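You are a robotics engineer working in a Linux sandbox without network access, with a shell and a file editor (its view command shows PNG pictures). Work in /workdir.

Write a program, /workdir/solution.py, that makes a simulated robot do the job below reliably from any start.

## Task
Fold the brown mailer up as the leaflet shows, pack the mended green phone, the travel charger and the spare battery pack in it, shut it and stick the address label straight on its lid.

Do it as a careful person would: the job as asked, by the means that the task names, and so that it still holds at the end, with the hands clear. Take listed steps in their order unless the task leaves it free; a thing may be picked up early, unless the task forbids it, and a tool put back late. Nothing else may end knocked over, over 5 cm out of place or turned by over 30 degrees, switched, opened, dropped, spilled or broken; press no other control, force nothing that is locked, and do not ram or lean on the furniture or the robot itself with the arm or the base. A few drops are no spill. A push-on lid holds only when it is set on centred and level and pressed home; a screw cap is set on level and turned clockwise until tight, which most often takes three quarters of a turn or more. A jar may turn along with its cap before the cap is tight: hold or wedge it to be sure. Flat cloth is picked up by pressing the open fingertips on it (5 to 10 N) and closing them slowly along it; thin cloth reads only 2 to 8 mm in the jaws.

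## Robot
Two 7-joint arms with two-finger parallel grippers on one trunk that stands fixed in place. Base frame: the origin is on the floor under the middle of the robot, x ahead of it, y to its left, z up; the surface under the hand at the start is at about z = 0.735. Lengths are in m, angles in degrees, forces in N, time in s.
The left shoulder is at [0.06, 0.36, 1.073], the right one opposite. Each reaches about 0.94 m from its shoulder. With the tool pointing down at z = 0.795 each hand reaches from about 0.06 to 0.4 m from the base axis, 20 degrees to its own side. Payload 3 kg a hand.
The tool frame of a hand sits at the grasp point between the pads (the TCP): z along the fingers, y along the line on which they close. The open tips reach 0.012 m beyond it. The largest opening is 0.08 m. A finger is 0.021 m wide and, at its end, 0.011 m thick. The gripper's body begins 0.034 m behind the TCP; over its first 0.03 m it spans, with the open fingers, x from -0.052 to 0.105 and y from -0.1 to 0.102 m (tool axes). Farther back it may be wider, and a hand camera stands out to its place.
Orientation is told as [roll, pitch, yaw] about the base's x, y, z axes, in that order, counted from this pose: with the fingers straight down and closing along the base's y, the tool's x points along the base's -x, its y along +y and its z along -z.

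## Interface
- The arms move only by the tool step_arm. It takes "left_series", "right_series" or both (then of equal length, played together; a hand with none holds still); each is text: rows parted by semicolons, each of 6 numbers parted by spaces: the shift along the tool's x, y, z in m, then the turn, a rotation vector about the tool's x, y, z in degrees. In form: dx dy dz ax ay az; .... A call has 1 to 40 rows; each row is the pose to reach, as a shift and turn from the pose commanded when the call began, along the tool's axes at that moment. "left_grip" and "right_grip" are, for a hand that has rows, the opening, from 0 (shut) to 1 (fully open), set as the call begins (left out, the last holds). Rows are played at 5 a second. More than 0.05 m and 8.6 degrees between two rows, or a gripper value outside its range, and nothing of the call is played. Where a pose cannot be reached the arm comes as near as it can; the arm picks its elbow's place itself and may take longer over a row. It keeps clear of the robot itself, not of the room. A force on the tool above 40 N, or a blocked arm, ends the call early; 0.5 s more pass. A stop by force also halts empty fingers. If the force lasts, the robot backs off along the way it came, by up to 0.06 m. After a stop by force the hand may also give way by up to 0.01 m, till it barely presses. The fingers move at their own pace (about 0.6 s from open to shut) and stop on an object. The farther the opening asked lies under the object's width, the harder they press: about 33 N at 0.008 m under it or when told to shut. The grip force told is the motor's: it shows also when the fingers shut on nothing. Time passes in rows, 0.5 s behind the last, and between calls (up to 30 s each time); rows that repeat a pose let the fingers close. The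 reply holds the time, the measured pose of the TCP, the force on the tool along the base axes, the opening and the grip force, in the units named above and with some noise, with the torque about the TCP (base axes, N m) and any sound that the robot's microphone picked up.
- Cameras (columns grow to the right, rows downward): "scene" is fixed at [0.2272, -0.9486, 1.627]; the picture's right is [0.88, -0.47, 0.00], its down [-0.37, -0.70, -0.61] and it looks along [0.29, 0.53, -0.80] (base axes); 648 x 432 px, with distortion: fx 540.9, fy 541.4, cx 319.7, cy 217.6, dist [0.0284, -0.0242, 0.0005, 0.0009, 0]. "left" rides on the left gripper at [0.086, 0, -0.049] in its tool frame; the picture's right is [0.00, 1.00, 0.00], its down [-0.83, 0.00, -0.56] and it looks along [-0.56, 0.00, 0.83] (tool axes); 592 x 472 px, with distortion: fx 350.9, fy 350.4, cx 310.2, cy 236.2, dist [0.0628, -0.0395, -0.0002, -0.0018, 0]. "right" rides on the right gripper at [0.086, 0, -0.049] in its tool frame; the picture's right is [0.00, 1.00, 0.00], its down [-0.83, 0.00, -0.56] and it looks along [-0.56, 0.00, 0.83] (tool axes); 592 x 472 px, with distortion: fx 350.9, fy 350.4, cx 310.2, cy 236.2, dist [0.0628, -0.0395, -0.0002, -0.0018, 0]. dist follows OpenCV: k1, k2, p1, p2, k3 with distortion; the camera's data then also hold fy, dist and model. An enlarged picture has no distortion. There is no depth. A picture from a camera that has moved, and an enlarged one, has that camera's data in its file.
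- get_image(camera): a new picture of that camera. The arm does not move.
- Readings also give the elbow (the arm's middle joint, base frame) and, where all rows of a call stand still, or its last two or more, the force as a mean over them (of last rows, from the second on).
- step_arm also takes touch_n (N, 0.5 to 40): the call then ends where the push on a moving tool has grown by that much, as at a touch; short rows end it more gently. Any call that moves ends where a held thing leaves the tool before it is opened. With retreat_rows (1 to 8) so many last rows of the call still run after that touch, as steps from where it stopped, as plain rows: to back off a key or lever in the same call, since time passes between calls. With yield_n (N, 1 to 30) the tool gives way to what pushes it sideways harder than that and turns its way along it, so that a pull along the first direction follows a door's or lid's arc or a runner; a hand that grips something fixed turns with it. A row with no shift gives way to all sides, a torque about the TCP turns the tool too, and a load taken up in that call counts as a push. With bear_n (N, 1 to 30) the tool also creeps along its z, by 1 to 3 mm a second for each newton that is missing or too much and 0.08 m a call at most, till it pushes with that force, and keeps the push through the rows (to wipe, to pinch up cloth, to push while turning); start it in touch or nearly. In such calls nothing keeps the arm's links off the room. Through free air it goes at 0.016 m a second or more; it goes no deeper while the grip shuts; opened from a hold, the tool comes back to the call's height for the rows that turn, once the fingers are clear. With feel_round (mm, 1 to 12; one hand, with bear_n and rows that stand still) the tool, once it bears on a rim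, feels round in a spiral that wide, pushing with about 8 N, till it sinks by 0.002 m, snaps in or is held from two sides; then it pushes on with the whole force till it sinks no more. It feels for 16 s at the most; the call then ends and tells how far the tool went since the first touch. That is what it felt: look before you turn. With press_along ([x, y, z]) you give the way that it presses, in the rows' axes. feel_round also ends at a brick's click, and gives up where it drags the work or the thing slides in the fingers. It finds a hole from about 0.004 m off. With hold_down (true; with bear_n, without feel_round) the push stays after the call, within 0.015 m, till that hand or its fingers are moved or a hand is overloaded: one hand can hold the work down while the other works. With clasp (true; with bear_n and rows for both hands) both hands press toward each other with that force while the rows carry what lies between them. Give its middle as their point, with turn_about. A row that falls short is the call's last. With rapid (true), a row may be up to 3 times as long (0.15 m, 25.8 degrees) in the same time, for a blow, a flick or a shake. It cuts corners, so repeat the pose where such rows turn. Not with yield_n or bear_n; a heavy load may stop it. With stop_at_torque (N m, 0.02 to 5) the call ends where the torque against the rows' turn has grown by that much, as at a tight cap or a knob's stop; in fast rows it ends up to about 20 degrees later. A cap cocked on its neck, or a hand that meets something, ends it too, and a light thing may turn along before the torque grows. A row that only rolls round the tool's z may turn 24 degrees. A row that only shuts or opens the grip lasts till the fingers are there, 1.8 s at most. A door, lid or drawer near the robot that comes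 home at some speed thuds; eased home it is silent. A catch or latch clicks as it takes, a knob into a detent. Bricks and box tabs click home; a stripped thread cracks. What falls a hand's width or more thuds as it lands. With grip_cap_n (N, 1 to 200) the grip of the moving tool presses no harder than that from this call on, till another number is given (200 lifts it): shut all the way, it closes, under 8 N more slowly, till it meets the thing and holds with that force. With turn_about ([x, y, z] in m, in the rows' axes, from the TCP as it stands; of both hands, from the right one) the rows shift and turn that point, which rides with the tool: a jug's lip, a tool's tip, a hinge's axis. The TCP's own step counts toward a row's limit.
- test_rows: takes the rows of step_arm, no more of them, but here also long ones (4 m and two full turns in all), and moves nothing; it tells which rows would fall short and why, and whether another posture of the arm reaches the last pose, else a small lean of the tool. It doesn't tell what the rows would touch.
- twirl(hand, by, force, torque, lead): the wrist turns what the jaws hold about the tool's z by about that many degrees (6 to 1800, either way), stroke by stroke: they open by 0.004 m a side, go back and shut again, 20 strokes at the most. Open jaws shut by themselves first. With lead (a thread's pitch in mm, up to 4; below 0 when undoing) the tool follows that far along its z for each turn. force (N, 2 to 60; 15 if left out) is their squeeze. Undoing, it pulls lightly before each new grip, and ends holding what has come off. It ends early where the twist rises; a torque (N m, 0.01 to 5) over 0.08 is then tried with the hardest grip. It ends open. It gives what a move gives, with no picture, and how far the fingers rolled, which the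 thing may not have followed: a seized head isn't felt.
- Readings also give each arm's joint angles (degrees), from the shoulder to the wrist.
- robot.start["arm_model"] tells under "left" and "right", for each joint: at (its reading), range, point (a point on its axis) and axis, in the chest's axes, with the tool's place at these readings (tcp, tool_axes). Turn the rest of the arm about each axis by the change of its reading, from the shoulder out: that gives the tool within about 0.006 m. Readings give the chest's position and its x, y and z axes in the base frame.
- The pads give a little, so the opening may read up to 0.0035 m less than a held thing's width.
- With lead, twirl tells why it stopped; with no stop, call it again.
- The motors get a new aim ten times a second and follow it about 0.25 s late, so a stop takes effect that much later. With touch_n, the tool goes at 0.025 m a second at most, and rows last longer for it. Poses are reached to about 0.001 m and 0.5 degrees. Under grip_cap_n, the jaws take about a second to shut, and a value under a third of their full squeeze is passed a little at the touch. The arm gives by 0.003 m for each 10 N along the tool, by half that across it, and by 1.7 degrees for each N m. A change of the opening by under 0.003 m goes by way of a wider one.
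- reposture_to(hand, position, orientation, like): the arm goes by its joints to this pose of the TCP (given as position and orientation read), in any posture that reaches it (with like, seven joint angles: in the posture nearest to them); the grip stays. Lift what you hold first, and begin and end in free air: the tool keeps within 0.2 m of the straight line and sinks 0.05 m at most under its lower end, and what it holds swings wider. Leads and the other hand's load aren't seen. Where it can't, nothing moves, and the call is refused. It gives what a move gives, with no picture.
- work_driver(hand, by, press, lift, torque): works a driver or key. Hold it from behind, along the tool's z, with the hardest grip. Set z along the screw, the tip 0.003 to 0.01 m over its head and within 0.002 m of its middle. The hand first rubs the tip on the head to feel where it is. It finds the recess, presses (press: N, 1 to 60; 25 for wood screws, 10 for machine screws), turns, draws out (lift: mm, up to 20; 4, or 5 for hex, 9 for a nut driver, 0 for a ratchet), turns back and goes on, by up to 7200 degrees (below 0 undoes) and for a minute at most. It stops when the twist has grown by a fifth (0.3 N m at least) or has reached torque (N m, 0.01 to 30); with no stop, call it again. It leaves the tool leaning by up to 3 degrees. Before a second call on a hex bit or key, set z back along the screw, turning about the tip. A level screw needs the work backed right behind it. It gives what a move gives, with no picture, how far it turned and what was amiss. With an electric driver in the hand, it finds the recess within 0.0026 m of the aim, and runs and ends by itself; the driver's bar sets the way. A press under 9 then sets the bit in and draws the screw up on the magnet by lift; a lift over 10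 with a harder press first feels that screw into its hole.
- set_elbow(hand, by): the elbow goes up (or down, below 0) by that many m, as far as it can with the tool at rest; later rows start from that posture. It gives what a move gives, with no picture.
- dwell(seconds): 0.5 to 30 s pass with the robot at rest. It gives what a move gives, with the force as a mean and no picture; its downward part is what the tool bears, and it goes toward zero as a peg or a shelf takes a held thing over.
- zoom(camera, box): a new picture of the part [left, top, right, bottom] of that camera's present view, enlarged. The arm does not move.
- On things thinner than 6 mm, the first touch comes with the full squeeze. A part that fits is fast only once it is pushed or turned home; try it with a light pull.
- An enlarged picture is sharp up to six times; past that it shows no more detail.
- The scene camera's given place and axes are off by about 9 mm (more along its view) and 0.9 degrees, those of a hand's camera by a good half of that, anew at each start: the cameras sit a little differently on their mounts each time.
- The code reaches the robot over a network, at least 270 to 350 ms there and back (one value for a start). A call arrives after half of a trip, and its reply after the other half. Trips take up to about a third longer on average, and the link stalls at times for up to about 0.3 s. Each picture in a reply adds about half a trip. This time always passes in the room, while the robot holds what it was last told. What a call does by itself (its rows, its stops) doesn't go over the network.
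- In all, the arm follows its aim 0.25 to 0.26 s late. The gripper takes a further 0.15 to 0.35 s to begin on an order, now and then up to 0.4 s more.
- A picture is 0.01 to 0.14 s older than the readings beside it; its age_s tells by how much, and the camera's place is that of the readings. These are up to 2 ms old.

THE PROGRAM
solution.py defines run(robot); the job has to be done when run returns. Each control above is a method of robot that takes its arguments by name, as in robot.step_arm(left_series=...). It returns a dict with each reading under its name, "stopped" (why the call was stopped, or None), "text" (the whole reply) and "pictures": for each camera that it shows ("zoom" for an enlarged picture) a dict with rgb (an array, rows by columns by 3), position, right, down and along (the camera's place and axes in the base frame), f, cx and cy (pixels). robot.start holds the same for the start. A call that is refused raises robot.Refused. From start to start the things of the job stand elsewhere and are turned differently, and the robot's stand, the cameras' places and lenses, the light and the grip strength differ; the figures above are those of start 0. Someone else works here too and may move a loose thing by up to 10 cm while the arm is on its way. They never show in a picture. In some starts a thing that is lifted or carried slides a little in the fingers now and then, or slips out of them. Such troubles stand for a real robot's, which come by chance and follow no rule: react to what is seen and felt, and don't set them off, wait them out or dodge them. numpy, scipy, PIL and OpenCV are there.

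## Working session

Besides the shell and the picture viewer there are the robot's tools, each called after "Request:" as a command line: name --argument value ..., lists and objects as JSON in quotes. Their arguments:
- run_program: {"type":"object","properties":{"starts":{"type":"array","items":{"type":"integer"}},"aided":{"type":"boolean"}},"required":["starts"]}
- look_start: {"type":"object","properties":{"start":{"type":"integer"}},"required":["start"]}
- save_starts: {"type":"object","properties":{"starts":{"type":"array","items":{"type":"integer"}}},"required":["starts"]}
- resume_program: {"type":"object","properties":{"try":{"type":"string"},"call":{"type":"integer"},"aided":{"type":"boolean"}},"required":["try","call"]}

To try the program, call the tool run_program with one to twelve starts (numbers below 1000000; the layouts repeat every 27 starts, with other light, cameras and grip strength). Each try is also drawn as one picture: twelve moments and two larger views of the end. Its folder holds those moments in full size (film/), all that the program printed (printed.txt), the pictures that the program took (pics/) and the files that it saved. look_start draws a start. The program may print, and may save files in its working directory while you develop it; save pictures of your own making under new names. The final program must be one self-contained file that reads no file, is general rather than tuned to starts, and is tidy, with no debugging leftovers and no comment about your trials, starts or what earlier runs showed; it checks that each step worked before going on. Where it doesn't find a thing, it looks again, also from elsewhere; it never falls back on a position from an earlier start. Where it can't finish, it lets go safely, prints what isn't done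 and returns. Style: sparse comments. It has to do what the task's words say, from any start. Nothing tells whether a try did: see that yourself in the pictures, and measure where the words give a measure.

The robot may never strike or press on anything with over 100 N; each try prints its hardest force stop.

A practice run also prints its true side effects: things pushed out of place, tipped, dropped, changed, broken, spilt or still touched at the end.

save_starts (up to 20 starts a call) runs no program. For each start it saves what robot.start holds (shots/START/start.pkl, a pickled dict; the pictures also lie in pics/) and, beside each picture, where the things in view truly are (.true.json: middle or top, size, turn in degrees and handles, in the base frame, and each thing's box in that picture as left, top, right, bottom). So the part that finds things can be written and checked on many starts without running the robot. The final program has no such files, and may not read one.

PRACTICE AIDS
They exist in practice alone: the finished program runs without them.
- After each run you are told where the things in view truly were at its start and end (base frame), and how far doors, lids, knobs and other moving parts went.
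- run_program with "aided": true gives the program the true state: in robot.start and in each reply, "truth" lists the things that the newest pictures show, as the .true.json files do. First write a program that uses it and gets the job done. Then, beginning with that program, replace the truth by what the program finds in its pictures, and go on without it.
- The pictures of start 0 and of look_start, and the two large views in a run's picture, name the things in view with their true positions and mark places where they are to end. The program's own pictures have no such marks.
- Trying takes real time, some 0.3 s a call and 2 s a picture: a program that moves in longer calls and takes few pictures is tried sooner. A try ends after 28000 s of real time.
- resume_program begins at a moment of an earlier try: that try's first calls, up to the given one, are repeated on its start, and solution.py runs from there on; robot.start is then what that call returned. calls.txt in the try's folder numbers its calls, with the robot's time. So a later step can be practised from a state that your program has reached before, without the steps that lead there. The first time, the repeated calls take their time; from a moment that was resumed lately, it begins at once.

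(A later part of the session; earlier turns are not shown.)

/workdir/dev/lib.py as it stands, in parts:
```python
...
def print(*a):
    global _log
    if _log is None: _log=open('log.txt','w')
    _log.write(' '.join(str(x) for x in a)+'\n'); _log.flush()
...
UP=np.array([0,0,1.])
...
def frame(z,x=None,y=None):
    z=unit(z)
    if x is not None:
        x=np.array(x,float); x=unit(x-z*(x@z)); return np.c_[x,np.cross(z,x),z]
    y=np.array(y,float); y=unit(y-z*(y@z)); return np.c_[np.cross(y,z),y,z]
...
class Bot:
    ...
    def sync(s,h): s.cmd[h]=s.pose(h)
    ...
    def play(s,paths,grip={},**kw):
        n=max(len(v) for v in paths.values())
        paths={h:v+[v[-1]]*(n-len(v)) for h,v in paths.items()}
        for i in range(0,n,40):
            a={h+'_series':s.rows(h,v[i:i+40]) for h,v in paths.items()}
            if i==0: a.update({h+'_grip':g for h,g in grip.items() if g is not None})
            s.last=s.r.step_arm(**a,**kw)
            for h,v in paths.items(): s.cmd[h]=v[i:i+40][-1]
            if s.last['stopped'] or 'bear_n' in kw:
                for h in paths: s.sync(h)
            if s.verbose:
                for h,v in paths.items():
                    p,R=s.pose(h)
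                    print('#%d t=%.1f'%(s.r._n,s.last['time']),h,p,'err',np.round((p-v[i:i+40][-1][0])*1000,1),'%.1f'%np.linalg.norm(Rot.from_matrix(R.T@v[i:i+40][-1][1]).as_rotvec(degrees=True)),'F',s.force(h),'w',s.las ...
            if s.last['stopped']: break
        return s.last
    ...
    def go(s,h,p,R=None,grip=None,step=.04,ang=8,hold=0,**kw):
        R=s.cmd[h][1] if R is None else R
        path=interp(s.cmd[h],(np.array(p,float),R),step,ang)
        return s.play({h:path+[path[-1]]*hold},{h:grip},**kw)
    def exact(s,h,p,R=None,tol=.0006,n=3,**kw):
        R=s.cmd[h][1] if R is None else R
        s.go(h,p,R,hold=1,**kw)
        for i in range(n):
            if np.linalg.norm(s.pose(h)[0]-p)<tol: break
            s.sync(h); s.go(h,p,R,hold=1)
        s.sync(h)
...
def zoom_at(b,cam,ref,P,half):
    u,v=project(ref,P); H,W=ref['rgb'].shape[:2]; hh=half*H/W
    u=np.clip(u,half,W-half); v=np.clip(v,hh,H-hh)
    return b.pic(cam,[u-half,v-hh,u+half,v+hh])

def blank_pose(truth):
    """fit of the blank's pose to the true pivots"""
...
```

```bash
cd /workdir && cat dev/kin.py && cat dev/e3.py && cat l.sh m.py
```

```text
def skew(a): return np.array([[0,-a[2],a[1]],[a[2],0,-a[0]],[-a[1],a[0],0]])
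def hand_points():
    """spheres (x,y,z,r) in the tool frame, fingers left out"""
    s=[]
    for y in np.linspace(-.084,.084,9):
        s.append((0,y,-.052,.019)); s.append((0,y*.93,-.078,.026 if abs(y)>.05 else .032))
    for z in(-.115,-.14,-.17): s.append((0,0,z,.046))
    s+= [(0,-.062,-.127,.03),(0,.07,-.108,.018),(.092,0,-.058,.022),(.068,0,-.075,.012),(.048,0,-.09,.012),(-.04,0,-.052,.022),(-.04,0,-.066,.022)]
    return np.array(s)
class Chain:
    def __init__(s,model,chest):
        s.at=np.array(model['at']);s.lim=np.array(model['range'])
        s.pt=np.array(model['point'])+chest;s.ax=np.array(model['axis']);s.ax/=np.linalg.norm(s.ax,axis=1)[:,None]
        s.p=np.array(model['tcp'])+chest;s.R=np.array(model['tool_axes']).T
        s.K=[skew(a) for a in s.ax];s.KK=[k@k for k in s.K]
    def fk(s,q):
        R=np.eye(3);t=np.zeros(3);P=np.empty((7,3));A=np.empty((7,3))
        for i,d in enumerate(np.radians(q-s.at)):
            P[i]=R@s.pt[i]+t;A[i]=R@s.ax[i]
            R=R@(np.eye(3)+np.sin(d)*s.K[i]+(1-np.cos(d))*s.KK[i]);t=P[i]-R@s.pt[i]
        return R@s.p+t,R@s.R,P,A
    def ik(s,p,R,q,n=40,margin=2):
        q=np.array(q,float);lo=s.lim[:,0]+margin;hi=s.lim[:,1]-margin
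        for i in range(n):
            pp,RR,P,A=s.fk(q);E=R@RR.T
            e=np.r_[p-pp,.3*Rot.from_matrix(E).as_rotvec()]
            if np.linalg.norm(e)<2e-4: break
            J=np.vstack([np.cross(A,pp-P).T,.3*A.T])
            d=J.T@np.linalg.solve(J@J.T+1e-4*np.eye(6),e)
            stuck=((q<=lo)&(d<0))|((q>=hi)&(d>0))
            if stuck.any():
                J[:,stuck]=0;d=J.T@np.linalg.solve(J@J.T+1e-4*np.eye(6),e)
            d=np.degrees(d);d*=min(1,15/np.abs(d).max())
            q=np.clip(q+d,lo,hi)
        return q,np.linalg.norm(e)
    def spheres(s,q):
        p,R,P,A=s.fk(q);H=hand_points()
        out=[np.c_[p+H[:,:3]@R.T,H[:,3]]]
        w=P[5];z=R[:,2];k=p-z*.207
        ex=[(w,.055),(k,.05),(k-z*.035,.05),((w+k)/2,.05)]
        up=-A[4] if A[4]@(w-P[3])>0 else A[4]
        ex+=[(w-A[5]*.075,.055),(w-A[5]*.08+up*.07,.042),(w-A[5]*.065+up*.14,.042),(w+A[5]*.015,.052)]
        for d in(.2,.26,.32): ex.append((w+up*d,.06))
        for sg in(-.06,0,.06): ex.append((P[3]+A[3]*sg,.062))
        out.append(np.array([np.r_[a,r] for a,r in ex]))
        return np.vstack(out)
def gap(a,b): return (np.linalg.norm(a[:,None,:3]-b[None,:,:3],axis=2)-a[:,None,3]-b[None,:,3]).min()

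def _panels():
    P={'B':(None,None,None,[(-93.2,-51.3),(93.2,-51.3),(93.2,51.3),(-93.2,51.3)])}
    P['FW']=('B',(0,-51.3),(-1,0),[(-89.8,-51.3),(-89.8,-111.7),(-10.5,-111.7),(-8,-104.5),(0,-101.2),(8,-104.5),(10.5,-111.7),(89.8,-111.7),(89.8,-51.3)])
    P['BW']=('B',(0,51.3),(1,0),[(89.8,51.3),(89.8,112.2),(-89.8,112.2),(-89.8,51.3)])
    P['L']=('BW',(0,112.2),(1,0),[(82.4,112.2),(82.4,212.2),(-82.4,212.2),(-82.4,112.2)])
    P['TF']=('L',(0,212.2),(1,0),[(77.2,212.2),(77.2,245),(75,254),(69,262),(62,265.6),(54,267),(-54,267),(-62,265.6),(-69,262),(-75,254),(-77.2,245),(-77.2,212.2)])
    for n,g in(('L',-1),('R',1)):
        m=lambda pts:[(g*x,y) for x,y in pts]
        ear=[(90,55),(133,55),(136.8,58.5),(136.8,94.7),(111.5,108.7),(90,109.8)]
        P[n+'FE']=('FW',(g*90,0),(0,-g),m([(x,-y) for x,y in ear]))
        P[n+'BE']=('BW',(g*90,0),(0,-g),m(ear))
        P[n+'OW']=('B',(g*93.2,0),(0,-g),m([(93.2,-51.3),(99,-52.8),(154.4,-52.8),(154.4,52.8),(99,52.8),(93.2,51.3)]))
        P[n+'WT']=(n+'OW',(g*154.4,0),(0,-g),m([(154.4,-48.7),(161.1,-48.7),(161.1,48.7),(154.4,48.7)]))
        P[n+'IW']=(n+'WT',(g*161.1,0),(0,-g),m([(161.1,-48.7),(219.4,-45.6),(219.4,45.6),(161.1,48.7)]))
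        P[n+'LW']=('L',(g*82,0),(0,-g),m([(82,115),(91,117),(103,123),(115,133.5),(125,145),(133.7,156.7),(133.7,186.7),(82,204.4)]))
    return P
PANELS=_panels()
def panel_frames(ang):
    F={}
    for k,(par,piv,ax,pts) in PANELS.items():
        if par is None: F[k]=(np.eye(3),np.zeros(3));continue
        R,t=F[par];Q=rot([*ax,0],ang.get(k,0));p=np.array([*piv,0.])
        F[k]=(R@Q,t+R@(p-Q@p))
    return F
def panel_cloud(ang,step=4):
    out={}
    for k,(R,t) in panel_frames(ang).items():
        pts=np.array(PANELS[k][3],np.float32);lo=pts.min(0);hi=pts.max(0)
        G=[(x,y) for x in np.arange(lo[0],hi[0],step) for y in np.arange(lo[1],hi[1],step) if cv2.pointPolygonTest(pts,(float(x),float(y)),False)>0]
        for a,b in zip(pts,np.roll(pts,1,0)): G+=list(np.linspace(a,b,int(np.linalg.norm(a-b)/step*2)+2))
        G=np.array(G);out[k]=np.c_[G,np.zeros(len(G))]@R.T+t
    return out
def box_dist(q,lo,hi):
    d=np.maximum(np.array(lo)-q,q-np.array(hi));return np.linalg.norm(np.maximum(d,0),axis=1)+np.minimum(d.max(1),0)
def hand_dist(p,R,w,pts):
    """mm, same frame; distances to fingers, body, camera"""
    q=(pts-p)@R;f=np.c_[q[:,0],np.abs(q[:,1])-w/2,q[:,2]]
    fin=np.minimum(box_dist(f,(-10.5,0,-8),(10.5,11.5,12)),box_dist(f-np.c_[0*f[:,0],np.clip((-8-f[:,2])*.55,0,15),0*f[:,0]],(-10.5,0,-34),(10.5,11.5,-8)))
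    body=np.minimum(box_dist(q,(-21,-102,-60),(21,102,-34)),box_dist(q,(-32,-102,-100),(32,102,-55)))
    body=np.minimum(body,box_dist(q,(-46,-90,-200),(46,46,-100)))
    body=np.minimum(body,box_dist(q,(-52,-18,-77),(-20,18,-40)))
    cam=np.minimum(box_dist((q-[93,0,-59])@rot([0,1,0],-34),(-13,-13,-13),(13,13,13)),box_dist((q-[55,0,-85])@rot([0,1,0],-34),(-40,-7,-5),(40,7,5)))
    return fin.min(),body.min(),cam.min()
def run(robot):
    b=Bot(robot); t0=time.time()
    c,M=blank_pose(robot.start['truth'])
    W=lambda x,y,z:c+M@np.array([x,y,z])/1000
    L=lambda p:M.T@(p-c)*1000
    sc=robot.start['pictures']['scene']
    RL=M@frame([0,-.5,-1],x=[0,1,0])
    b.go('left',W(20,40,150),RL,grip=1)
    b.go('left',W(20,40,25),RL,hold=1)
    b.go('left',W(20,40,5),RL,touch_n=3,step=.005)
    b.go('left',b.cmd['left'][0],bear_n=25,hold_down=True,hold=5,press_along=list(RL.T@-UP))
    RR=M@frame([0,0,-1],x=[0,-1,0])
    b.go('right',W(25,-130,120),RR,grip=0)
    b.exact('right',W(25,-130,20),RR,n=1)
    b.go('right',W(25,-130,5),touch_n=2,step=.005)
    p=b.cmd['right'][0]
    b.go('right',p+M@[0,.02,0],touch_n=4,step=.004)
    pa=list(RR.T@M@[0,1,0])
    b.go('right',b.cmd['right'][0],bear_n=9,press_along=pa,hold=4)
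    def rep(n=0):
        print('   ',L(b.pose('right')[0]),M.T@b.last.get('right_mean force',[0,0,0]))
        zoom_at(b,'scene',sc,W(0,-80,20),70)
    rep()
    def arc(a):
        a=np.radians(a); return M@np.array([0,-60.4*np.cos(a),60.4*np.sin(a)])/1000
    for a0,a1,F in((0,12,9),(12,24,8),(24,40,6),(40,56,4)):
        p=b.cmd['right'][0]
        b.via('right',[(p+arc(a)-arc(a0),RR) for a in np.linspace(a0,a1,5)[1:]],bear_n=F,press_along=pa,hold=2)
        rep()
    def at(a,r=42,tilt=0):
        a=np.radians(a)
        y=-51.3-r*np.cos(a)-1.5*np.sin(a); z=r*np.sin(a)-1.5*np.cos(a)
        R=M@frame([0,np.tan(np.radians(tilt)),-1],x=[0,-1,0])
        return W(25,y,z)-R@[-.0105,0,.012],R
    b.via('right',[at(60,50),at(60,42,15)],step=.004,hold=4); rep()
    prev=60
    for a,back in((60,20),(90,40),(115,60)):
        b.via('right',[at(x,42,15) for x in np.arange(prev,a+1,5)],hold=5); rep()
        b.via('right',[at(x,42,15) for x in np.arange(a,back-1,-5)],hold=5); rep()
        prev=back
    b.go('right',b.cmd['right'][0]+M@[0,-.04,.08])
    robot.dwell(seconds=10); rep()
#!/bin/bash
d=$(ls -d /workdir/runs/*_* | tail -1); echo $d; cat $d/log.txt | cut -c1-260 | tail -${1:-200}; tail -5 $d/printed.txt
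import sys,glob,cv2,numpy as np,os
d=sorted(glob.glob('/workdir/runs/*_*'))[-1]
a=sys.argv[1:]
if a and a[0].startswith('r'): d=glob.glob('/workdir/runs/%s_*'%a[0][1:].zfill(3))[0]; a=a[1:]
fs=[f for f in sorted(glob.glob(d+'/pics/*.png')) if not os.path.basename(f).startswith('000')]
if a:
    sel=[]
    for x in a:
        if ':' in x:
            q=[int(v) if v else None for v in x.split(':')]; sel+=fs[slice(*q)]
        else: sel.append(fs[int(x)])
    fs=sel
n=len(fs);cols=1 if n==1 else 2 if n<=4 else 3 if n<=9 else 4;w={1:640,2:600,3:440,4:350}[cols];h=int(w*.72)
ims=[]
for f in fs:
    im=cv2.imread(f);k=min(w/im.shape[1],h/im.shape[0]);im=cv2.resize(im,None,fx=k,fy=k,interpolation=cv2.INTER_AREA)
    o=np.zeros((h,w,3),np.uint8);o[:im.shape[0],:im.shape[1]]=im[:h,:w];cv2.putText(o,os.path.basename(f)[:-4],(3,16),0,.55,(0,255,255),2);ims.append(o)
while len(ims)%cols: ims.append(ims[0]*0)
cv2.imwrite('/workdir/tmp/m.png',np.vstack([np.hstack(ims[i:i+cols]) for i in range(0,len(ims),cols)]));print(d,n)
```

```bash
cd /workdir && cat tmp/off.py tmp/rect.py && python3 -c "
import json
d=json.load(open('shots/0/pics/000_scene.true.json'))
print(type(d))
L=d if isinstance(d,list) else d.get('things',d)
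for t in L: print(t)
" | cut -c1-400; ls shots/0 shots/0/pics
```

```text
exec(open('/workdir/dev/lib.py').read());exec(open('/workdir/dev/kin.py').read())
import builtins,json;print=builtins.print
D=pickle.load(open('/workdir/shots/10/start.pkl','rb'))
CH={h:Chain(D['arm_model'][h],np.array([0,0,1.073])) for h in('left','right')}
Q0={'left':np.array([42,12,0,110,0,58,42.]),'right':np.array([-10,-10,0,140,0,50,-10.])}
def solve(h,p,R,q=None):
    q=Q0[h] if q is None else q
    a=CH[h].fk(q)[:2]
    for pp,RR in interp(a,(p,R),.05,15): q,e=CH[h].ik(pp,RR,q,n=8)
    return CH[h].ik(p,R,q)
def start_pose(s):
    return blank_pose(json.load(open(f'/workdir/shots/{s}/pics/000_scene.true.json'))['things'])
import pickle,cv2,numpy as np,json
def project(pic,P):
    R=np.array([pic['right'],pic['down'],pic['along']]);q=(P-np.array(pic['position']))@R.T
    z=np.maximum(q[...,2],1e-3);x=q[...,0]/z;y=q[...,1]/z
    if pic.get('dist') is not None:
        k1,k2,p1,p2,k3=pic['dist'];r2=np.minimum(x*x+y*y,1.6);g=1+k1*r2+k2*r2**2+k3*r2**3
        x,y=x*g+2*p1*x*y+p2*(r2+2*x*x),y*g+p1*(r2+2*y*y)+2*p2*x*y
    return np.stack([pic['f']*x+pic['cx'],pic.get('fy',pic['f'])*y+pic['cy']],-1)
def rect(pic,x0,x1,y0,y1,res,z):
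    X,Y=np.meshgrid(np.arange(x1,x0,-res),np.arange(y1,y0,-res),indexing='ij')
    uv=project(pic,np.stack([X,Y,X*0+z],-1)).astype(np.float32)
    return cv2.remap(pic['rgb'],uv[...,0],uv[...,1],cv2.INTER_LINEAR)
if __name__=='__main__':
    ims=[]
    for s in range(20):
        d=pickle.load(open(f'shots/{s}/start.pkl','rb'))
        im=rect(d['pictures']['scene'],.2,1.1,-1.0,.2,.003,.737)[:,:,::-1].copy()
        for x in np.arange(.2,1.1,.1): cv2.line(im,(0,int((1.1-x)/.003)),(8,int((1.1-x)/.003)),(255,255,255))
        for y in np.arange(-1,.2,.1): cv2.line(im,(int((.2-y)/.003),0),(int((.2-y)/.003),8),(255,255,255))
        cv2.circle(im,(int((.2-.36)/.003),int((1.1-.06)/.003)),int(.79/.003),(0,255,255))
        cv2.circle(im,(int((.2+.36)/.003),int((1.1-.06)/.003)),int(.79/.003),(255,255,0))
        cv2.putText(im,str(s),(5,30),0,1,(0,0,255),2)
        ims.append(im)
    cv2.imwrite('tmp/rect.png',np.vstack([np.hstack(ims[i*4:i*4+4]) for i in range(5)]))
<class 'dict'>
{'name': 'brown mailer', 'centre': [0.656, -0.478, 0.739], 'size': [0.186, 0.103, 0.003], 'yaw': 29.0, 'tilt': 0, 'foot_top_z': [0.737, 0.74], 'box': [355, 192, 446, 280]}
{'name': 'mended green phone', 'centre': [0.542, -0.722, 0.743], 'size': [0.048, 0.112, 0.016], 'yaw': -79.0, 'tilt': 0, 'foot_top_z': [0.735, 0.751], 'box': [393, 334, 458, 395]}
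{'name': 'brown mailer inside', 'top': [0.654, -0.475, 0.74], 'size': [0.142, 0.076], 'yaw': 29.0}
{'name': 'travel charger', 'centre': [0.598, -0.63, 0.75], 'size': [0.036, 0.061, 0.021], 'yaw': -175.0, 'tilt': 0, 'foot_top_z': [0.74, 0.761], 'box': [404, 284, 439, 320]}
{'name': 'spare battery pack', 'centre': [0.654, -0.727, 0.743], 'size': [0.044, 0.062, 0.017], 'yaw': 80.0, 'tilt': 0, 'foot_top_z': [0.735, 0.752], 'box': [459, 318, 505, 355]}
{'name': 'address label', 'centre': [0.533, -0.034, 0.81], 'size': [0.062, 0.08, 0.0], 'yaw': -89.0, 'tilt': 0, 'foot_top_z': [0.81, 0.811], 'box': [229, 80, 273, 108]}
{'name': 'label feeder', 'centre': [0.576, -0.034, 0.772], 'size': [0.12, 0.118, 0.075], 'yaw': -89.0, 'tilt': 0, 'foot_top_z': [0.735, 0.81], 'box': [235, 66, 303, 135]}
{'name': 'coin motor', 'centre': [0.167, -0.73, 0.745], 'size': [0.012, 0.012, 0.003], 'yaw': -180.0, 'tilt': 0, 'foot_top_z': [0.744, 0.747]}
{'name': 'earpiece', 'centre': [0.167, -0.79, 0.745], 'size': [0.014, 0.007, 0.003], 'yaw': -180.0, 'tilt': 0, 'foot_top_z': [0.744, 0.747]}
{'name': 'front camera', 'centre': [0.117, -0.79, 0.745], 'size': [0.012, 0.009, 0.003], 'yaw': -180.0, 'tilt': 0, 'foot_top_z': [0.744, 0.747]}
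{'name': 'charging board', 'centre': [0.117, -0.73, 0.745], 'size': [0.022, 0.017, 0.003], 'yaw': -180.0, 'tilt': 0, 'foot_top_z': [0.744, 0.747]}
{'name': 'thumb nut', 'centre': [0.49, 0.105, 0.744], 'size': [0.028, 0.028, 0.014], 'yaw': 90.0, 'tilt': 0, 'foot_top_z': [0.737, 0.751], 'box': [208, 82, 220, 92]}
{'name': 'main board', 'centre': [0.107, -0.668, 0.745], 'size': [0.057, 0.03, 0.003], 'yaw': 180.0, 'tilt': 0, 'foot_top_z': [0.744, 0.747]}
{'name': 'thumb nut', 'centre': [0.565, 0.105, 0.744], 'size': [0.028, 0.028, 0.014], 'yaw': 90.0, 'tilt': 0, 'foot_top_z': [0.737, 0.751], 'box': [237, 73, 247, 81]}
{'name': 'orange battery', 'centre': [0.092, -0.875, 0.746], 'size': [0.054, 0.064, 0.004], 'yaw': -180.0, 'tilt': 0, 'foot_top_z': [0.744, 0.748]}
{'name': 'brown mailer tuck flap', 'centre': [0.539, -0.27, 0.739], 'handles': [[0.529, -0.253, 0.738]], 'moves': 'turns', 'axis': [0.87, 0.49, 0.0], 'pivot': [0.552, -0.293, 0.739], 'now': 0.0, 'shut_open': [90.0, 0.0], 'box': [273, 159, 331, 214]}
shots/0:
pics
start.pkl

shots/0/pics:
000_left.json
000_left.png
000_left.true.json
000_right.json
000_right.png
000_right.true.json
000_scene.json
000_scene.png
000_scene.true.json
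```

View /workdir/start0/pics/000_scene.png

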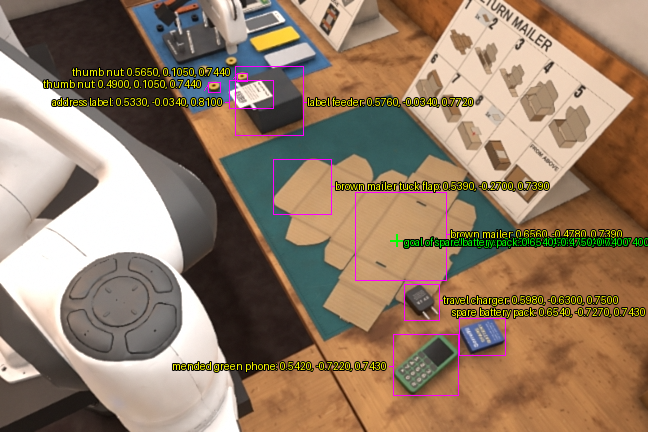

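View /workdir/tmp/leaf1.png

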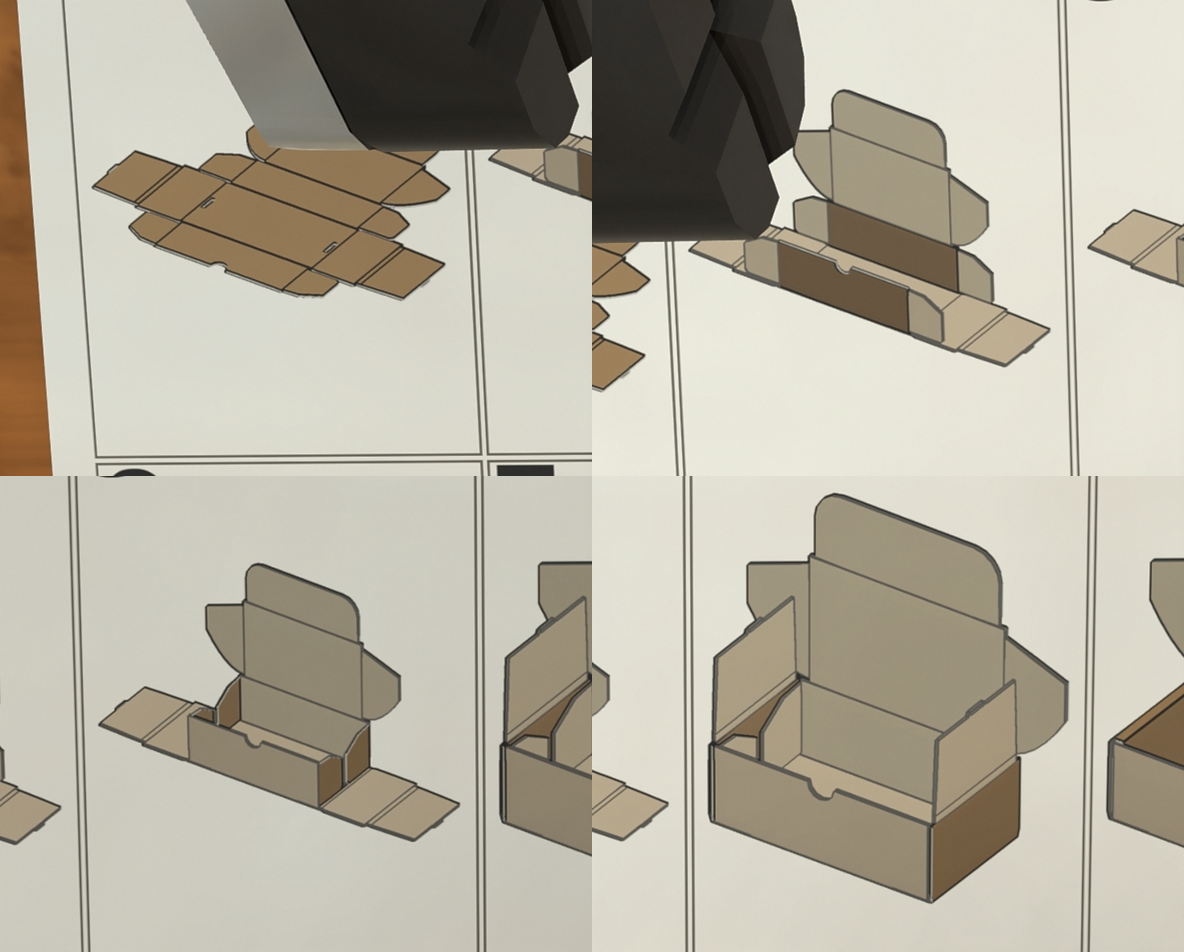

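```bash
cd /workdir && cat > dev/e5.py <<'E'
def run(robot):
    b=Bot(robot); t0=time.time()
    c,M=blank_pose(robot.start['truth'])
    W=lambda x,y,z:c+M@np.array([x,y,z])/1000
    L=lambda p:M.T@(p-c)*1000
    sc=robot.start['pictures']['scene']
    h='right'
    U=M@[0,-1,0]; H=W(30,-51.3,0); Lp=60.4
    def pose(phi,w,u,z,at='in'):
        a=np.radians(phi); e=np.cos(a)*U+np.sin(a)*UP; zt=np.sin(a)*U-np.cos(a)*UP
        off={'in':11+w/2,'out':-w/2,'mid':0}[at]
        return H+(u*U+z*UP+off*e-12*zt)/1000, frame(zt,y=-e)
    def rep():
        p,R=b.pose(h)
        print('   ',L(p),M.T@b.last.get('right_mean force',[0,0,0]),'T',M.T@b.last['right_torque'],'gf',b.last['right_gripper_force'])
        zoom_at(b,'scene',sc,W(0,-80,20),70)
    w=78
    p,R=pose(-4,w,Lp+4,100,'out'); b.go(h,p,R,grip=w/80)
    b.exact(h,*pose(-4,w,Lp+4,8,'out'),n=2)
    b.go(h,*pose(-4,w,Lp+4,-6,'out'),touch_n=2,step=.005)
    b.go(h,b.cmd[h][0]-U*.0045,bear_n=1.5,step=.002,hold=1)
    d=w+11-Lp
    rep()
    dn=lambda:list(b.cmd[h][1].T@-UP)
    b.go(h,*pose(-1.8,w,-d,1.5),bear_n=15,press_along=dn(),hold=4,ang=1)
    rep()
    b.play({h:[b.cmd[h]]*8},{h:0},grip_cap_n=9,bear_n=18,press_along=dn())
    rep()
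    def arc(th):
        a=np.radians(th); x=Lp*np.cos(a)+d; z=Lp*np.sin(a)-2.5
        return pose(np.degrees(np.arctan2(z,x)),np.hypot(x,z)-11,-d,1.5)
    t=0
    for t1 in (10,22,34,46,54):
        off=b.cmd[h][0]-arc(t)[0]; off[:2]=0
        b.play({h:[(arc(x)[0]+off,arc(x)[1]) for x in list(np.linspace(t,t1,5)[1:])+[t1]*2]},bear_n=18,press_along=dn())
        t=t1; rep()
    b.play({h:[b.cmd[h]]*5},{h:1},grip_cap_n=200); rep()
    b.go(h,b.cmd[h][0]+UP*.1); rep()
    robot.dwell(seconds=10); rep()
E
cat dev/lib.py dev/e5.py > solution.py
```

```text
(no output)
```

Request:
run_program --starts '[15]' --aided true

```text
start 15: the program ran to its end; ended at 51 s after 26 calls; force stops 2, the hardest at 41 N; side effects: none; picture: runs/013_start15/film.png
truly, at the start (base frame, m): brown mailer middle [0.504, -0.378, 0.738], turned -69.0 degrees; mended green phone middle [0.439, -0.641, 0.743], turned -89.0 degrees; brown mailer inside top [0.508, -0.376, 0.74], turned -69.0 degrees; travel charger middle [0.737, -0.673, 0.745], turned -80.0 degrees; spare battery pack middle [0.579, -0.725, 0.743], turned 26.0 degrees; address label middle [0.529, -0.034, 0.81], turned -87.0 degrees; label feeder middle [0.572, -0.032, 0.772], turned -87.0 degrees; brown mailer left inner wall middle [0.435, -0.2, 0.738], turned to -0.0 degrees (shut 90.0, open 0.0); brown mailer front wall middle [0.428, -0.407, 0.738], turned to 0.0 degrees (shut 90.0, open 0.0); brown mailer left wall top middle [0.447, -0.231, 0.738], turned to -0.0 degrees (shut 90.0, open 0.0); brown mailer left front ear middle [0.388, -0.302, 0.738], turned to -0.0 degrees (shut 90.0, open 0.0); brown mailer left back ear middle [0.538, -0.243, 0.738], turned to 0.0 degrees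 (shut 90.0, open 0.0); brown mailer right front ear middle [0.471, -0.512, 0.738], turned to -0.0 degrees (shut 90.0, open 0.0); brown mailer left outer wall middle [0.459, -0.262, 0.738], turned to -0.0 degrees (shut 90.0, open 0.0); brown mailer left lid wing middle [0.618, -0.221, 0.738], turned to 0.0 degrees (shut 90.0, open 0.0); thumb nut middle [0.44, 0.105, 0.744], turned 90.0 degrees
truly, at the end (base frame, m): brown mailer middle [0.513, -0.374, 0.739], turned -68.0 degrees; mended green phone middle [0.439, -0.641, 0.743], turned -89.0 degrees; brown mailer inside top [0.517, -0.373, 0.74], turned -68.0 degrees; travel charger middle [0.737, -0.673, 0.745], turned -80.0 degrees; spare battery pack middle [0.579, -0.725, 0.743], turned 26.0 degrees; address label middle [0.529, -0.034, 0.81], turned -87.0 degrees; brown mailer front wall middle [0.438, -0.404, 0.741], turned to 5.0 degrees (shut 90.0, open 0.0); brown mailer right front ear middle [0.48, -0.508, 0.741], turned to 0.0 degrees (shut 90.0, open 0.0); brown mailer right outer wall middle [0.559, -0.489, 0.739], turned to 0.6 degrees (shut 90.0, open 0.0); brown mailer right wall top middle [0.572, -0.521, 0.739], turned to -0.0 degrees (shut 90.0, open 0.0); brown mailer left front ear middle [0.397, -0.299, 0.741], turned to -0.0 degrees (shut 90.0, open 0.0); brown mailer back wall middle [0.59, -0.344, 0.739], turned to 0.0 degrees (shut 90.0, open 0.0); brown mailer right back ear middle [0.63, -0.449, 0.739], turned to 0.0 degrees (shut 90.0, open 0.0); brown mailer left outer wall middle [0.467, -0.259, 0.739], turned to 0.1 degrees (shut 90.0, open 0.0); brown mailer right inner wall middle [0.584, -0.551, 0.739], turned to -0.0 degrees (shut 90.0, open 0.0); brown mailer left wall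 top middle [0.455, -0.228, 0.739], turned to -0.1 degrees (shut 90.0, open 0.0)
truly, parts that move: brown mailer left inner wall turns from 90 (shut) to 0 (open) degrees: -0 at the start, -0 to -0 on the way, -0 at the end; brown mailer front wall turns from 90 (shut) to 0 (open) degrees: 0 at the start, 0 to 18.7 on the way, 5 at the end; brown mailer left wall top turns from 90 (shut) to 0 (open) degrees: -0 at the start, -0.1 to -0 on the way, -0.1 at the end; brown mailer left front ear turns from 90 (shut) to 0 (open) degrees: -0 at the start, -0 to -0 on the way, -0 at the end; brown mailer left back ear turns from 90 (shut) to 0 (open) degrees: 0 at the start, 0 to 0.1 on the way, 0.1 at the end; brown mailer right front ear turns from 90 (shut) to 0 (open) degrees: -0 at the start, -0 to -0 on the way, 0 at the end; brown mailer left outer wall turns from 90 (shut) to 0 (open) degrees: -0 at the start, -0 to 0.1 on the way, 0.1 at the end; brown mailer left lid wing turns from 90 (shut) to 0 (open) degrees: 0 at the start, 0 to 0 on the way, 0 at the end
```

```bash
cd /workdir && ./l.sh; python3 m.py
```

```text
/workdir/runs/013_start15
#2 t=2.6 right [ 0.4419 -0.4338  0.8531] err [-1.1  0.2 -0.1] 0.1 F [-0.8 -0.8  0.3] w 0.0799 
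#3 t=4.2 right [ 0.442  -0.4339  0.7598] err [-1.   0.1 -1.4] 0.2 F [ 0.9  0.4 -0.3] w 0.0799 
#4 t=5.5 right [ 0.4431 -0.4346  0.7611] err [ 0.1 -0.6 -0.1] 0.4 F [ 0.3 -0.9  0.4] w 0.0799 
#5 t=7.2 right [ 0.4438 -0.4337  0.7525] err [0.8 0.3 5.3] 0.3 F [ 0.4 -0.1 -0.1] w 0.0799 stopped in row 3 (right hand): touch
#6 t=8.9 right [ 0.4487 -0.4325  0.7526] err [ 0.7 -0.4  0.1] 0.1 F [-0.6 -0.1  0. ] w 0.0799 
    [ 30.6507 -71.7329  14.1   ] [0. 0. 0.] T [-0.0264  0.0425  0.03  ] gf 0.0
  pic #7 scene BW=0 FW=-0 LFE=0 LOW=0 LWT=-0 RBE=0 RFE=0 RIW=-0 ROW=0 RWT=-0 [([0.506, -0.377, 0.739], -68.0, 0)]
#8 t=11.7 right [ 0.4489 -0.4323  0.7505] err [1.7 0.1 0.1] 0.2 F [ 2.1  1.  14.7] w 0.0796 
    [ 30.5371 -71.4739  12.    ] [ 0.1649  2.5121 14.3   ] T [-0.2681  0.0832 -0.04  ] gf 0.0
  pic #9 scene BW=-0 FW=0 LFE=0 LOW=0 LWT=-0 RBE=0 RFE=0 RIW=-0 ROW=0 RWT=-0 [([0.506, -0.377, 0.738], -68.0, 0)]
#10 t=19.6 right [ 0.4464 -0.4331  0.7505] err [-2.5 -0.8  0. ] 0.1 F [-4.2 -4.5 16.4] w 0.0739 
    [ 30.3731 -74.0937  12.    ] [ 3.0304 -5.5738 16.1   ] T [-0.1749  0.0468  0.06  ] gf 7.0
  pic #11 scene BW=0 FW=0 LFE=0 LOW=0 LWT=-0 RBE=0 RFE=0 RIW=-0 ROW=0 RWT=-0 [([0.506, -0.377, 0.738], -68.0, 0)]
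#12 t=22.9 right [ 0.4478 -0.4326  0.7543] err [-1.2 -0.9 -2.1] 1.4 F [-9.4 -6.7 20.2] w 0.0733 
    [ 30.4165 -72.6077  15.8   ] [  2.6432 -11.2948  20.75  ] T [ 0.8046 -0.0565  0.04  ] gf 7.8
  pic #13 scene BW=0 FW=7 LFE=0 LOW=0 LWT=-0 RBE=0 RFE=0 RIW=-0 ROW=0 RWT=-0 [([0.506, -0.377, 0.738], -69.0, 0)]
#14 t=25.5 right [ 0.4515 -0.4309  0.7605] err [-0.8 -0.5 -0.4] 0.4 F [-12.6  -8.1  23.4] w 0.0722 
    [ 30.1786 -68.5428  22.    ] [  3.0886 -15.5158  24.26  ] T [ 0.8511 -0.0747 -0.15  ] gf 6.3
  pic #15 scene BW=0 FW=19 LFE=0 LOW=0 LWT=-0 RBE=0 RFE=0 RIW=-0 ROW=1 RWT=-0 [([0.507, -0.377, 0.738], -69.0, 0)]
#16 t=28.7 right [ 0.464  -0.4261  0.7639] err [ 7.1  2.5 -2.4] 0.3 F [-1.6  1.4  1.7] w 0.049 stops so far: 1, the hardest at 40 N | stopped in row 6 (right hand): the force on the tool passed its limit at 40 N (the readings are from after the stop); the comm
    [ 30.2534 -55.1531  25.4   ] [ 3.8395  1.6678 16.42  ] T [0.0332 0.03   0.01  ] gf 0.0
  pic #17 scene BW=-0 FW=4 LFE=0 LOW=0 LWT=-0 RBE=0 RFE=0 RIW=-0 ROW=1 RWT=-0 [([0.506, -0.376, 0.738], -69.0, 0)]
#18 t=31.4 right [ 0.4655 -0.4252  0.766 ] err [ 3.   1.2 -2.7] 0.9 F [ 0.8  1.5 18.2] w 0.048 stops so far: 1, the hardest at 40 N
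    [ 29.9606 -53.4285  27.5   ] [-0.9209  1.3257 19.16  ] T [ 0.5012  0.019  -0.02  ] gf 0.1
  pic #19 scene BW=-0 FW=4 LFE=0 LOW=0 LWT=-0 RBE=0 RFE=0 RIW=-0 ROW=0 RWT=-0 [([0.505, -0.377, 0.738], -69.0, 0)]
#20 t=33.9 right [ 0.4678 -0.4244  0.7685] err [ 1.1  0.4 -0. ] 1.0 F [ 2.7  2.9 19.5] w 0.0488 stops so far: 1, the hardest at 40 N
    [ 30.0519 -50.995   30.    ] [-1.8439  3.8009 20.19  ] T [0.9207 0.0485 0.21  ] gf 0.0
  pic #21 scene BW=0 FW=4 LBE=0 LFE=0 LOW=0 RBE=0 RFE=0 RIW=-0 ROW=0 RWT=-0 [([0.505, -0.377, 0.738], -69.0, 0)]
#22 t=37.3 right [ 0.4674 -0.4254  0.7777] err [-0.4 -1.   9.2] 1.1 F [-1.   1.2  6.1] w 0.0796 stops so far: 2, the hardest at 41 N | stopped in row 1 (right hand): the force on the tool passed its limit at 41 N (the readings are from after the stop); the com
    [ 30.8379 -51.7313  39.2   ] [-0.5528 -5.6778  8.69  ] T [0.1538 0.0366 0.03  ] gf 0.0
  pic #23 scene BW=0 FW=5 LFE=-0 LOW=0 LWT=-0 RBE=0 RFE=0 RIW=-0 ROW=1 RWT=-0 [([0.513, -0.374, 0.738], -68.0, 0)]
#24 t=39.2 right [ 0.4674 -0.4255  0.8771] err [ 0.  -0.1 -0.6] 0.1 F [ 0.2  0.8 -0.3] w 0.0801 stops so far: 2, the hardest at 41 N
    [ 30.9311 -51.7677 138.6   ] [0. 0. 0.] T [-0.0409  0.0052 -0.01  ] gf 0.0
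  pic #25 scene BW=0 FW=5 LFE=-0 LOW=0 LWT=-0 RBE=0 RFE=0 RIW=-0 ROW=1 RWT=-0 [([0.513, -0.374, 0.739], -68.0, 0)]
    [ 30.9311 -51.7677 138.6   ] [0. 0. 0.] T [-0.0409  0.0052 -0.01  ] gf 0.0
  pic #27 scene BW=0 FW=5 LFE=-0 LOW=0 LWT=-0 RBE=0 RFE=0 RIW=-0 ROW=1 RWT=-0 [([0.513, -0.374, 0.739], -68.0, 0)]
/workdir/runs/013_start15 11
```

View /workdir/tmp/m.png

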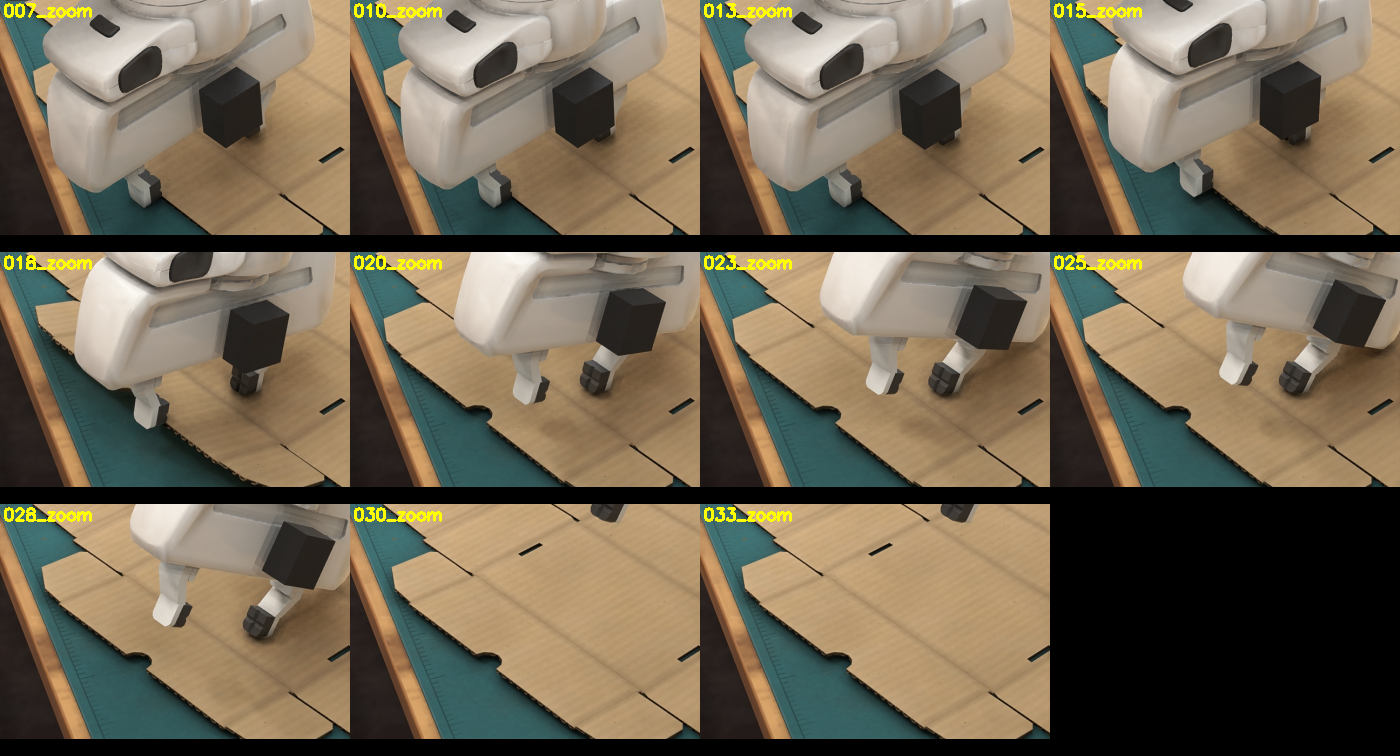

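```bash
cd /workdir && python3 - <<'E'
s=open('dev/lib.py').read()
s=s.replace("""            s.last=s.r.step_arm(**a,**kw)
            for h,v in paths.items(): s.cmd[h]=v[i:i+40][-1]
            if s.last['stopped'] or 'bear_n' in kw:
                for h in paths: s.sync(h)
""","""            R_in={h:s.cmd[h][1] for h in paths}
            s.last=s.r.step_arm(**a,**kw)
            for h,v in paths.items(): s.cmd[h]=v[i:i+40][-1]
            if s.last['stopped']:
                for h in paths: s.sync(h)
            elif 'bear_n' in kw:
                for h in paths:
                    d=R_in[h]@np.array(kw.get('press_along',[0,0,1.])); p,R=s.cmd[h]
                    s.cmd[h]=(p+d*(d@(s.pose(h)[0]-p)),R)
""")
open('dev/lib.py','w').write(s)
s=open('dev/e5.py').read()
a=s.index("    w=78"); 
s=s[:a]+'''    w=80
    p,R=pose(-4,w,Lp+4,100,'out'); b.go(h,p,R,grip=1)
    b.exact(h,*pose(-4,w,Lp+3,8,'out'),n=2)
    b.go(h,*pose(-4,w,Lp+3,-6,'out'),touch_n=2,step=.005)
    print(b.last['text'])
    b.go(h,b.cmd[h][0]-U*.005,bear_n=1.5,step=.002,hold=1)
    d=w+11-Lp+2
    rep()
    dn=lambda:list(b.cmd[h][1].T@-UP)
    b.go(h,*pose(-1.8,w,-d,1.5),bear_n=12,press_along=dn(),hold=4,ang=1)
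    b.play({h:[b.cmd[h]]*2},{h:0},grip_cap_n=9,bear_n=14,press_along=dn())
    w1=b.last['right_gripper_width']*1000
    rep()
    def arc(th):
        a=np.radians(th); x=Lp*np.cos(a)+d; z=Lp*np.sin(a)-2.5
        return pose(np.degrees(np.arctan2(z,x)),np.hypot(x,z)-(Lp+d)+w1,-d,1.5)
    t=0
    for t1 in (10,22,34,42,50):
        off=b.cmd[h][0]-arc(t)[0]; off[:2]=0
        b.play({h:[(arc(x)[0]+off,arc(x)[1]) for x in list(np.linspace(t,t1,5)[1:])+[t1]*2]},bear_n=14,press_along=dn())
        t=t1; rep()
        if b.last['right_gripper_width']<.055: break
    b.play({h:[(b.cmd[h][0]+UP*.004,b.cmd[h][1])]*5},{h:1},grip_cap_n=200); rep()
    b.go(h,b.cmd[h][0]+UP*.1); rep()
    robot.dwell(seconds=10); rep()
'''
open('dev/e5.py','w').write(s)
E
cat dev/lib.py dev/e5.py > solution.py
```

```text
(no output)
```

Request:
run_program --starts '[15]' --aided true

```text
start 15: the program ran to its end; ended at 49 s after 26 calls; force stops 1, the hardest at 40 N; side effects: none; picture: runs/014_start15/film.png
truly, at the start (base frame, m): brown mailer middle [0.504, -0.378, 0.738], turned -69.0 degrees; mended green phone middle [0.439, -0.641, 0.743], turned -89.0 degrees; brown mailer inside top [0.508, -0.376, 0.74], turned -69.0 degrees; travel charger middle [0.737, -0.673, 0.745], turned -80.0 degrees; spare battery pack middle [0.579, -0.725, 0.743], turned 26.0 degrees; address label middle [0.529, -0.034, 0.81], turned -87.0 degrees; label feeder middle [0.572, -0.032, 0.772], turned -87.0 degrees; brown mailer left inner wall middle [0.435, -0.2, 0.738], turned to -0.0 degrees (shut 90.0, open 0.0); brown mailer front wall middle [0.428, -0.407, 0.738], turned to 0.0 degrees (shut 90.0, open 0.0); brown mailer left wall top middle [0.447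, -0.231, 0.738], turned to -0.0 degrees (shut 90.0, open 0.0); brown mailer left front ear middle [0.388, -0.302, 0.738], turned to -0.0 degrees (shut 90.0, open 0.0); brown mailer left back ear middle [0.538, -0.243, 0.738], turned to 0.0 degrees (shut 90.0, open 0.0); brown mailer right front ear middle [0.471, -0.512, 0.738], turned to -0.0 degrees (shut 90.0, open 0.0); brown mailer left outer wall middle [0.459, -0.262, 0.738], turned to -0.0 degrees (shut 90.0, open 0.0); brown mailer left lid wing middle [0.618, -0.221, 0.738], turned to 0.0 degrees (shut 90.0, open 0.0); thumb nut middle [0.44, 0.105, 0.744], turned 90.0 degrees
truly, at the end (base frame, m): brown mailer middle [0.512, -0.375, 0.739], turned -68.0 degrees; mended green phone middle [0.439, -0.641, 0.743], turned -89.0 degrees; brown mailer inside top [0.516, -0.373, 0.74], turned -68.0 degrees; travel charger middle [0.737, -0.673, 0.745], turned -80.0 degrees; spare battery pack middle [0.579, -0.725, 0.743], turned 26.0 degrees; address label middle [0.529, -0.034, 0.81], turned -87.0 degrees; brown mailer front wall middle [0.436, -0.405, 0.739], turned to 1.0 degrees (shut 90.0, open 0.0); brown mailer right front ear middle [0.479, -0.509, 0.739], turned to 0.0 degrees (shut 90.0, open 0.0); brown mailer right outer wall middle [0.558, -0.49, 0.739], turned to 0.4 degrees (shut 90.0, open 0.0); brown mailer right wall top middle [0.57, -0.521, 0.739], turned to 0.0 degrees (shut 90.0, open 0.0); brown mailer back wall middle [0.588, -0.344, 0.739], turned to 0.0 degrees (shut 90.0, open 0.0); brown mailer left front ear middle [0.395, -0.3, 0.739], turned to 0.0 degrees (shut 90.0, open 0.0); brown mailer right back ear middle [0.628, -0.449, 0.739], turned to 0.2 degrees (shut 90.0, open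 0.0); brown mailer left outer wall middle [0.466, -0.259, 0.739], turned to 0.0 degrees (shut 90.0, open 0.0); brown mailer right inner wall middle [0.583, -0.552, 0.739], turned to -0.0 degrees (shut 90.0, open 0.0); brown mailer left wall top middle [0.453, -0.228, 0.739], turned to -0.0 degrees (shut 90.0, open 0.0)
truly, parts that move: brown mailer left inner wall turns from 90 (shut) to 0 (open) degrees: -0 at the start, -0 to -0 on the way, -0 at the end; brown mailer front wall turns from 90 (shut) to 0 (open) degrees: 0 at the start, 0 to 1 on the way, 1 at the end; brown mailer left wall top turns from 90 (shut) to 0 (open) degrees: -0 at the start, -0 to -0 on the way, -0 at the end; brown mailer left front ear turns from 90 (shut) to 0 (open) degrees: -0 at the start, -0 to -0 on the way, 0 at the end; brown mailer left back ear turns from 90 (shut) to 0 (open) degrees: 0 at the start, 0 to 0 on the way, 0 at the end; brown mailer right front ear turns from 90 (shut) to 0 (open) degrees: -0 at the start, -0 to -0 on the way, 0 at the end; brown mailer left outer wall turns from 90 (shut) to 0 (open) degrees: -0 at the start, -0 to -0 on the way, 0 at the end; brown mailer left lid wing turns from 90 (shut) to 0 (open) degrees: 0 at the start, 0 to 0 on the way, 0 at the end
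```

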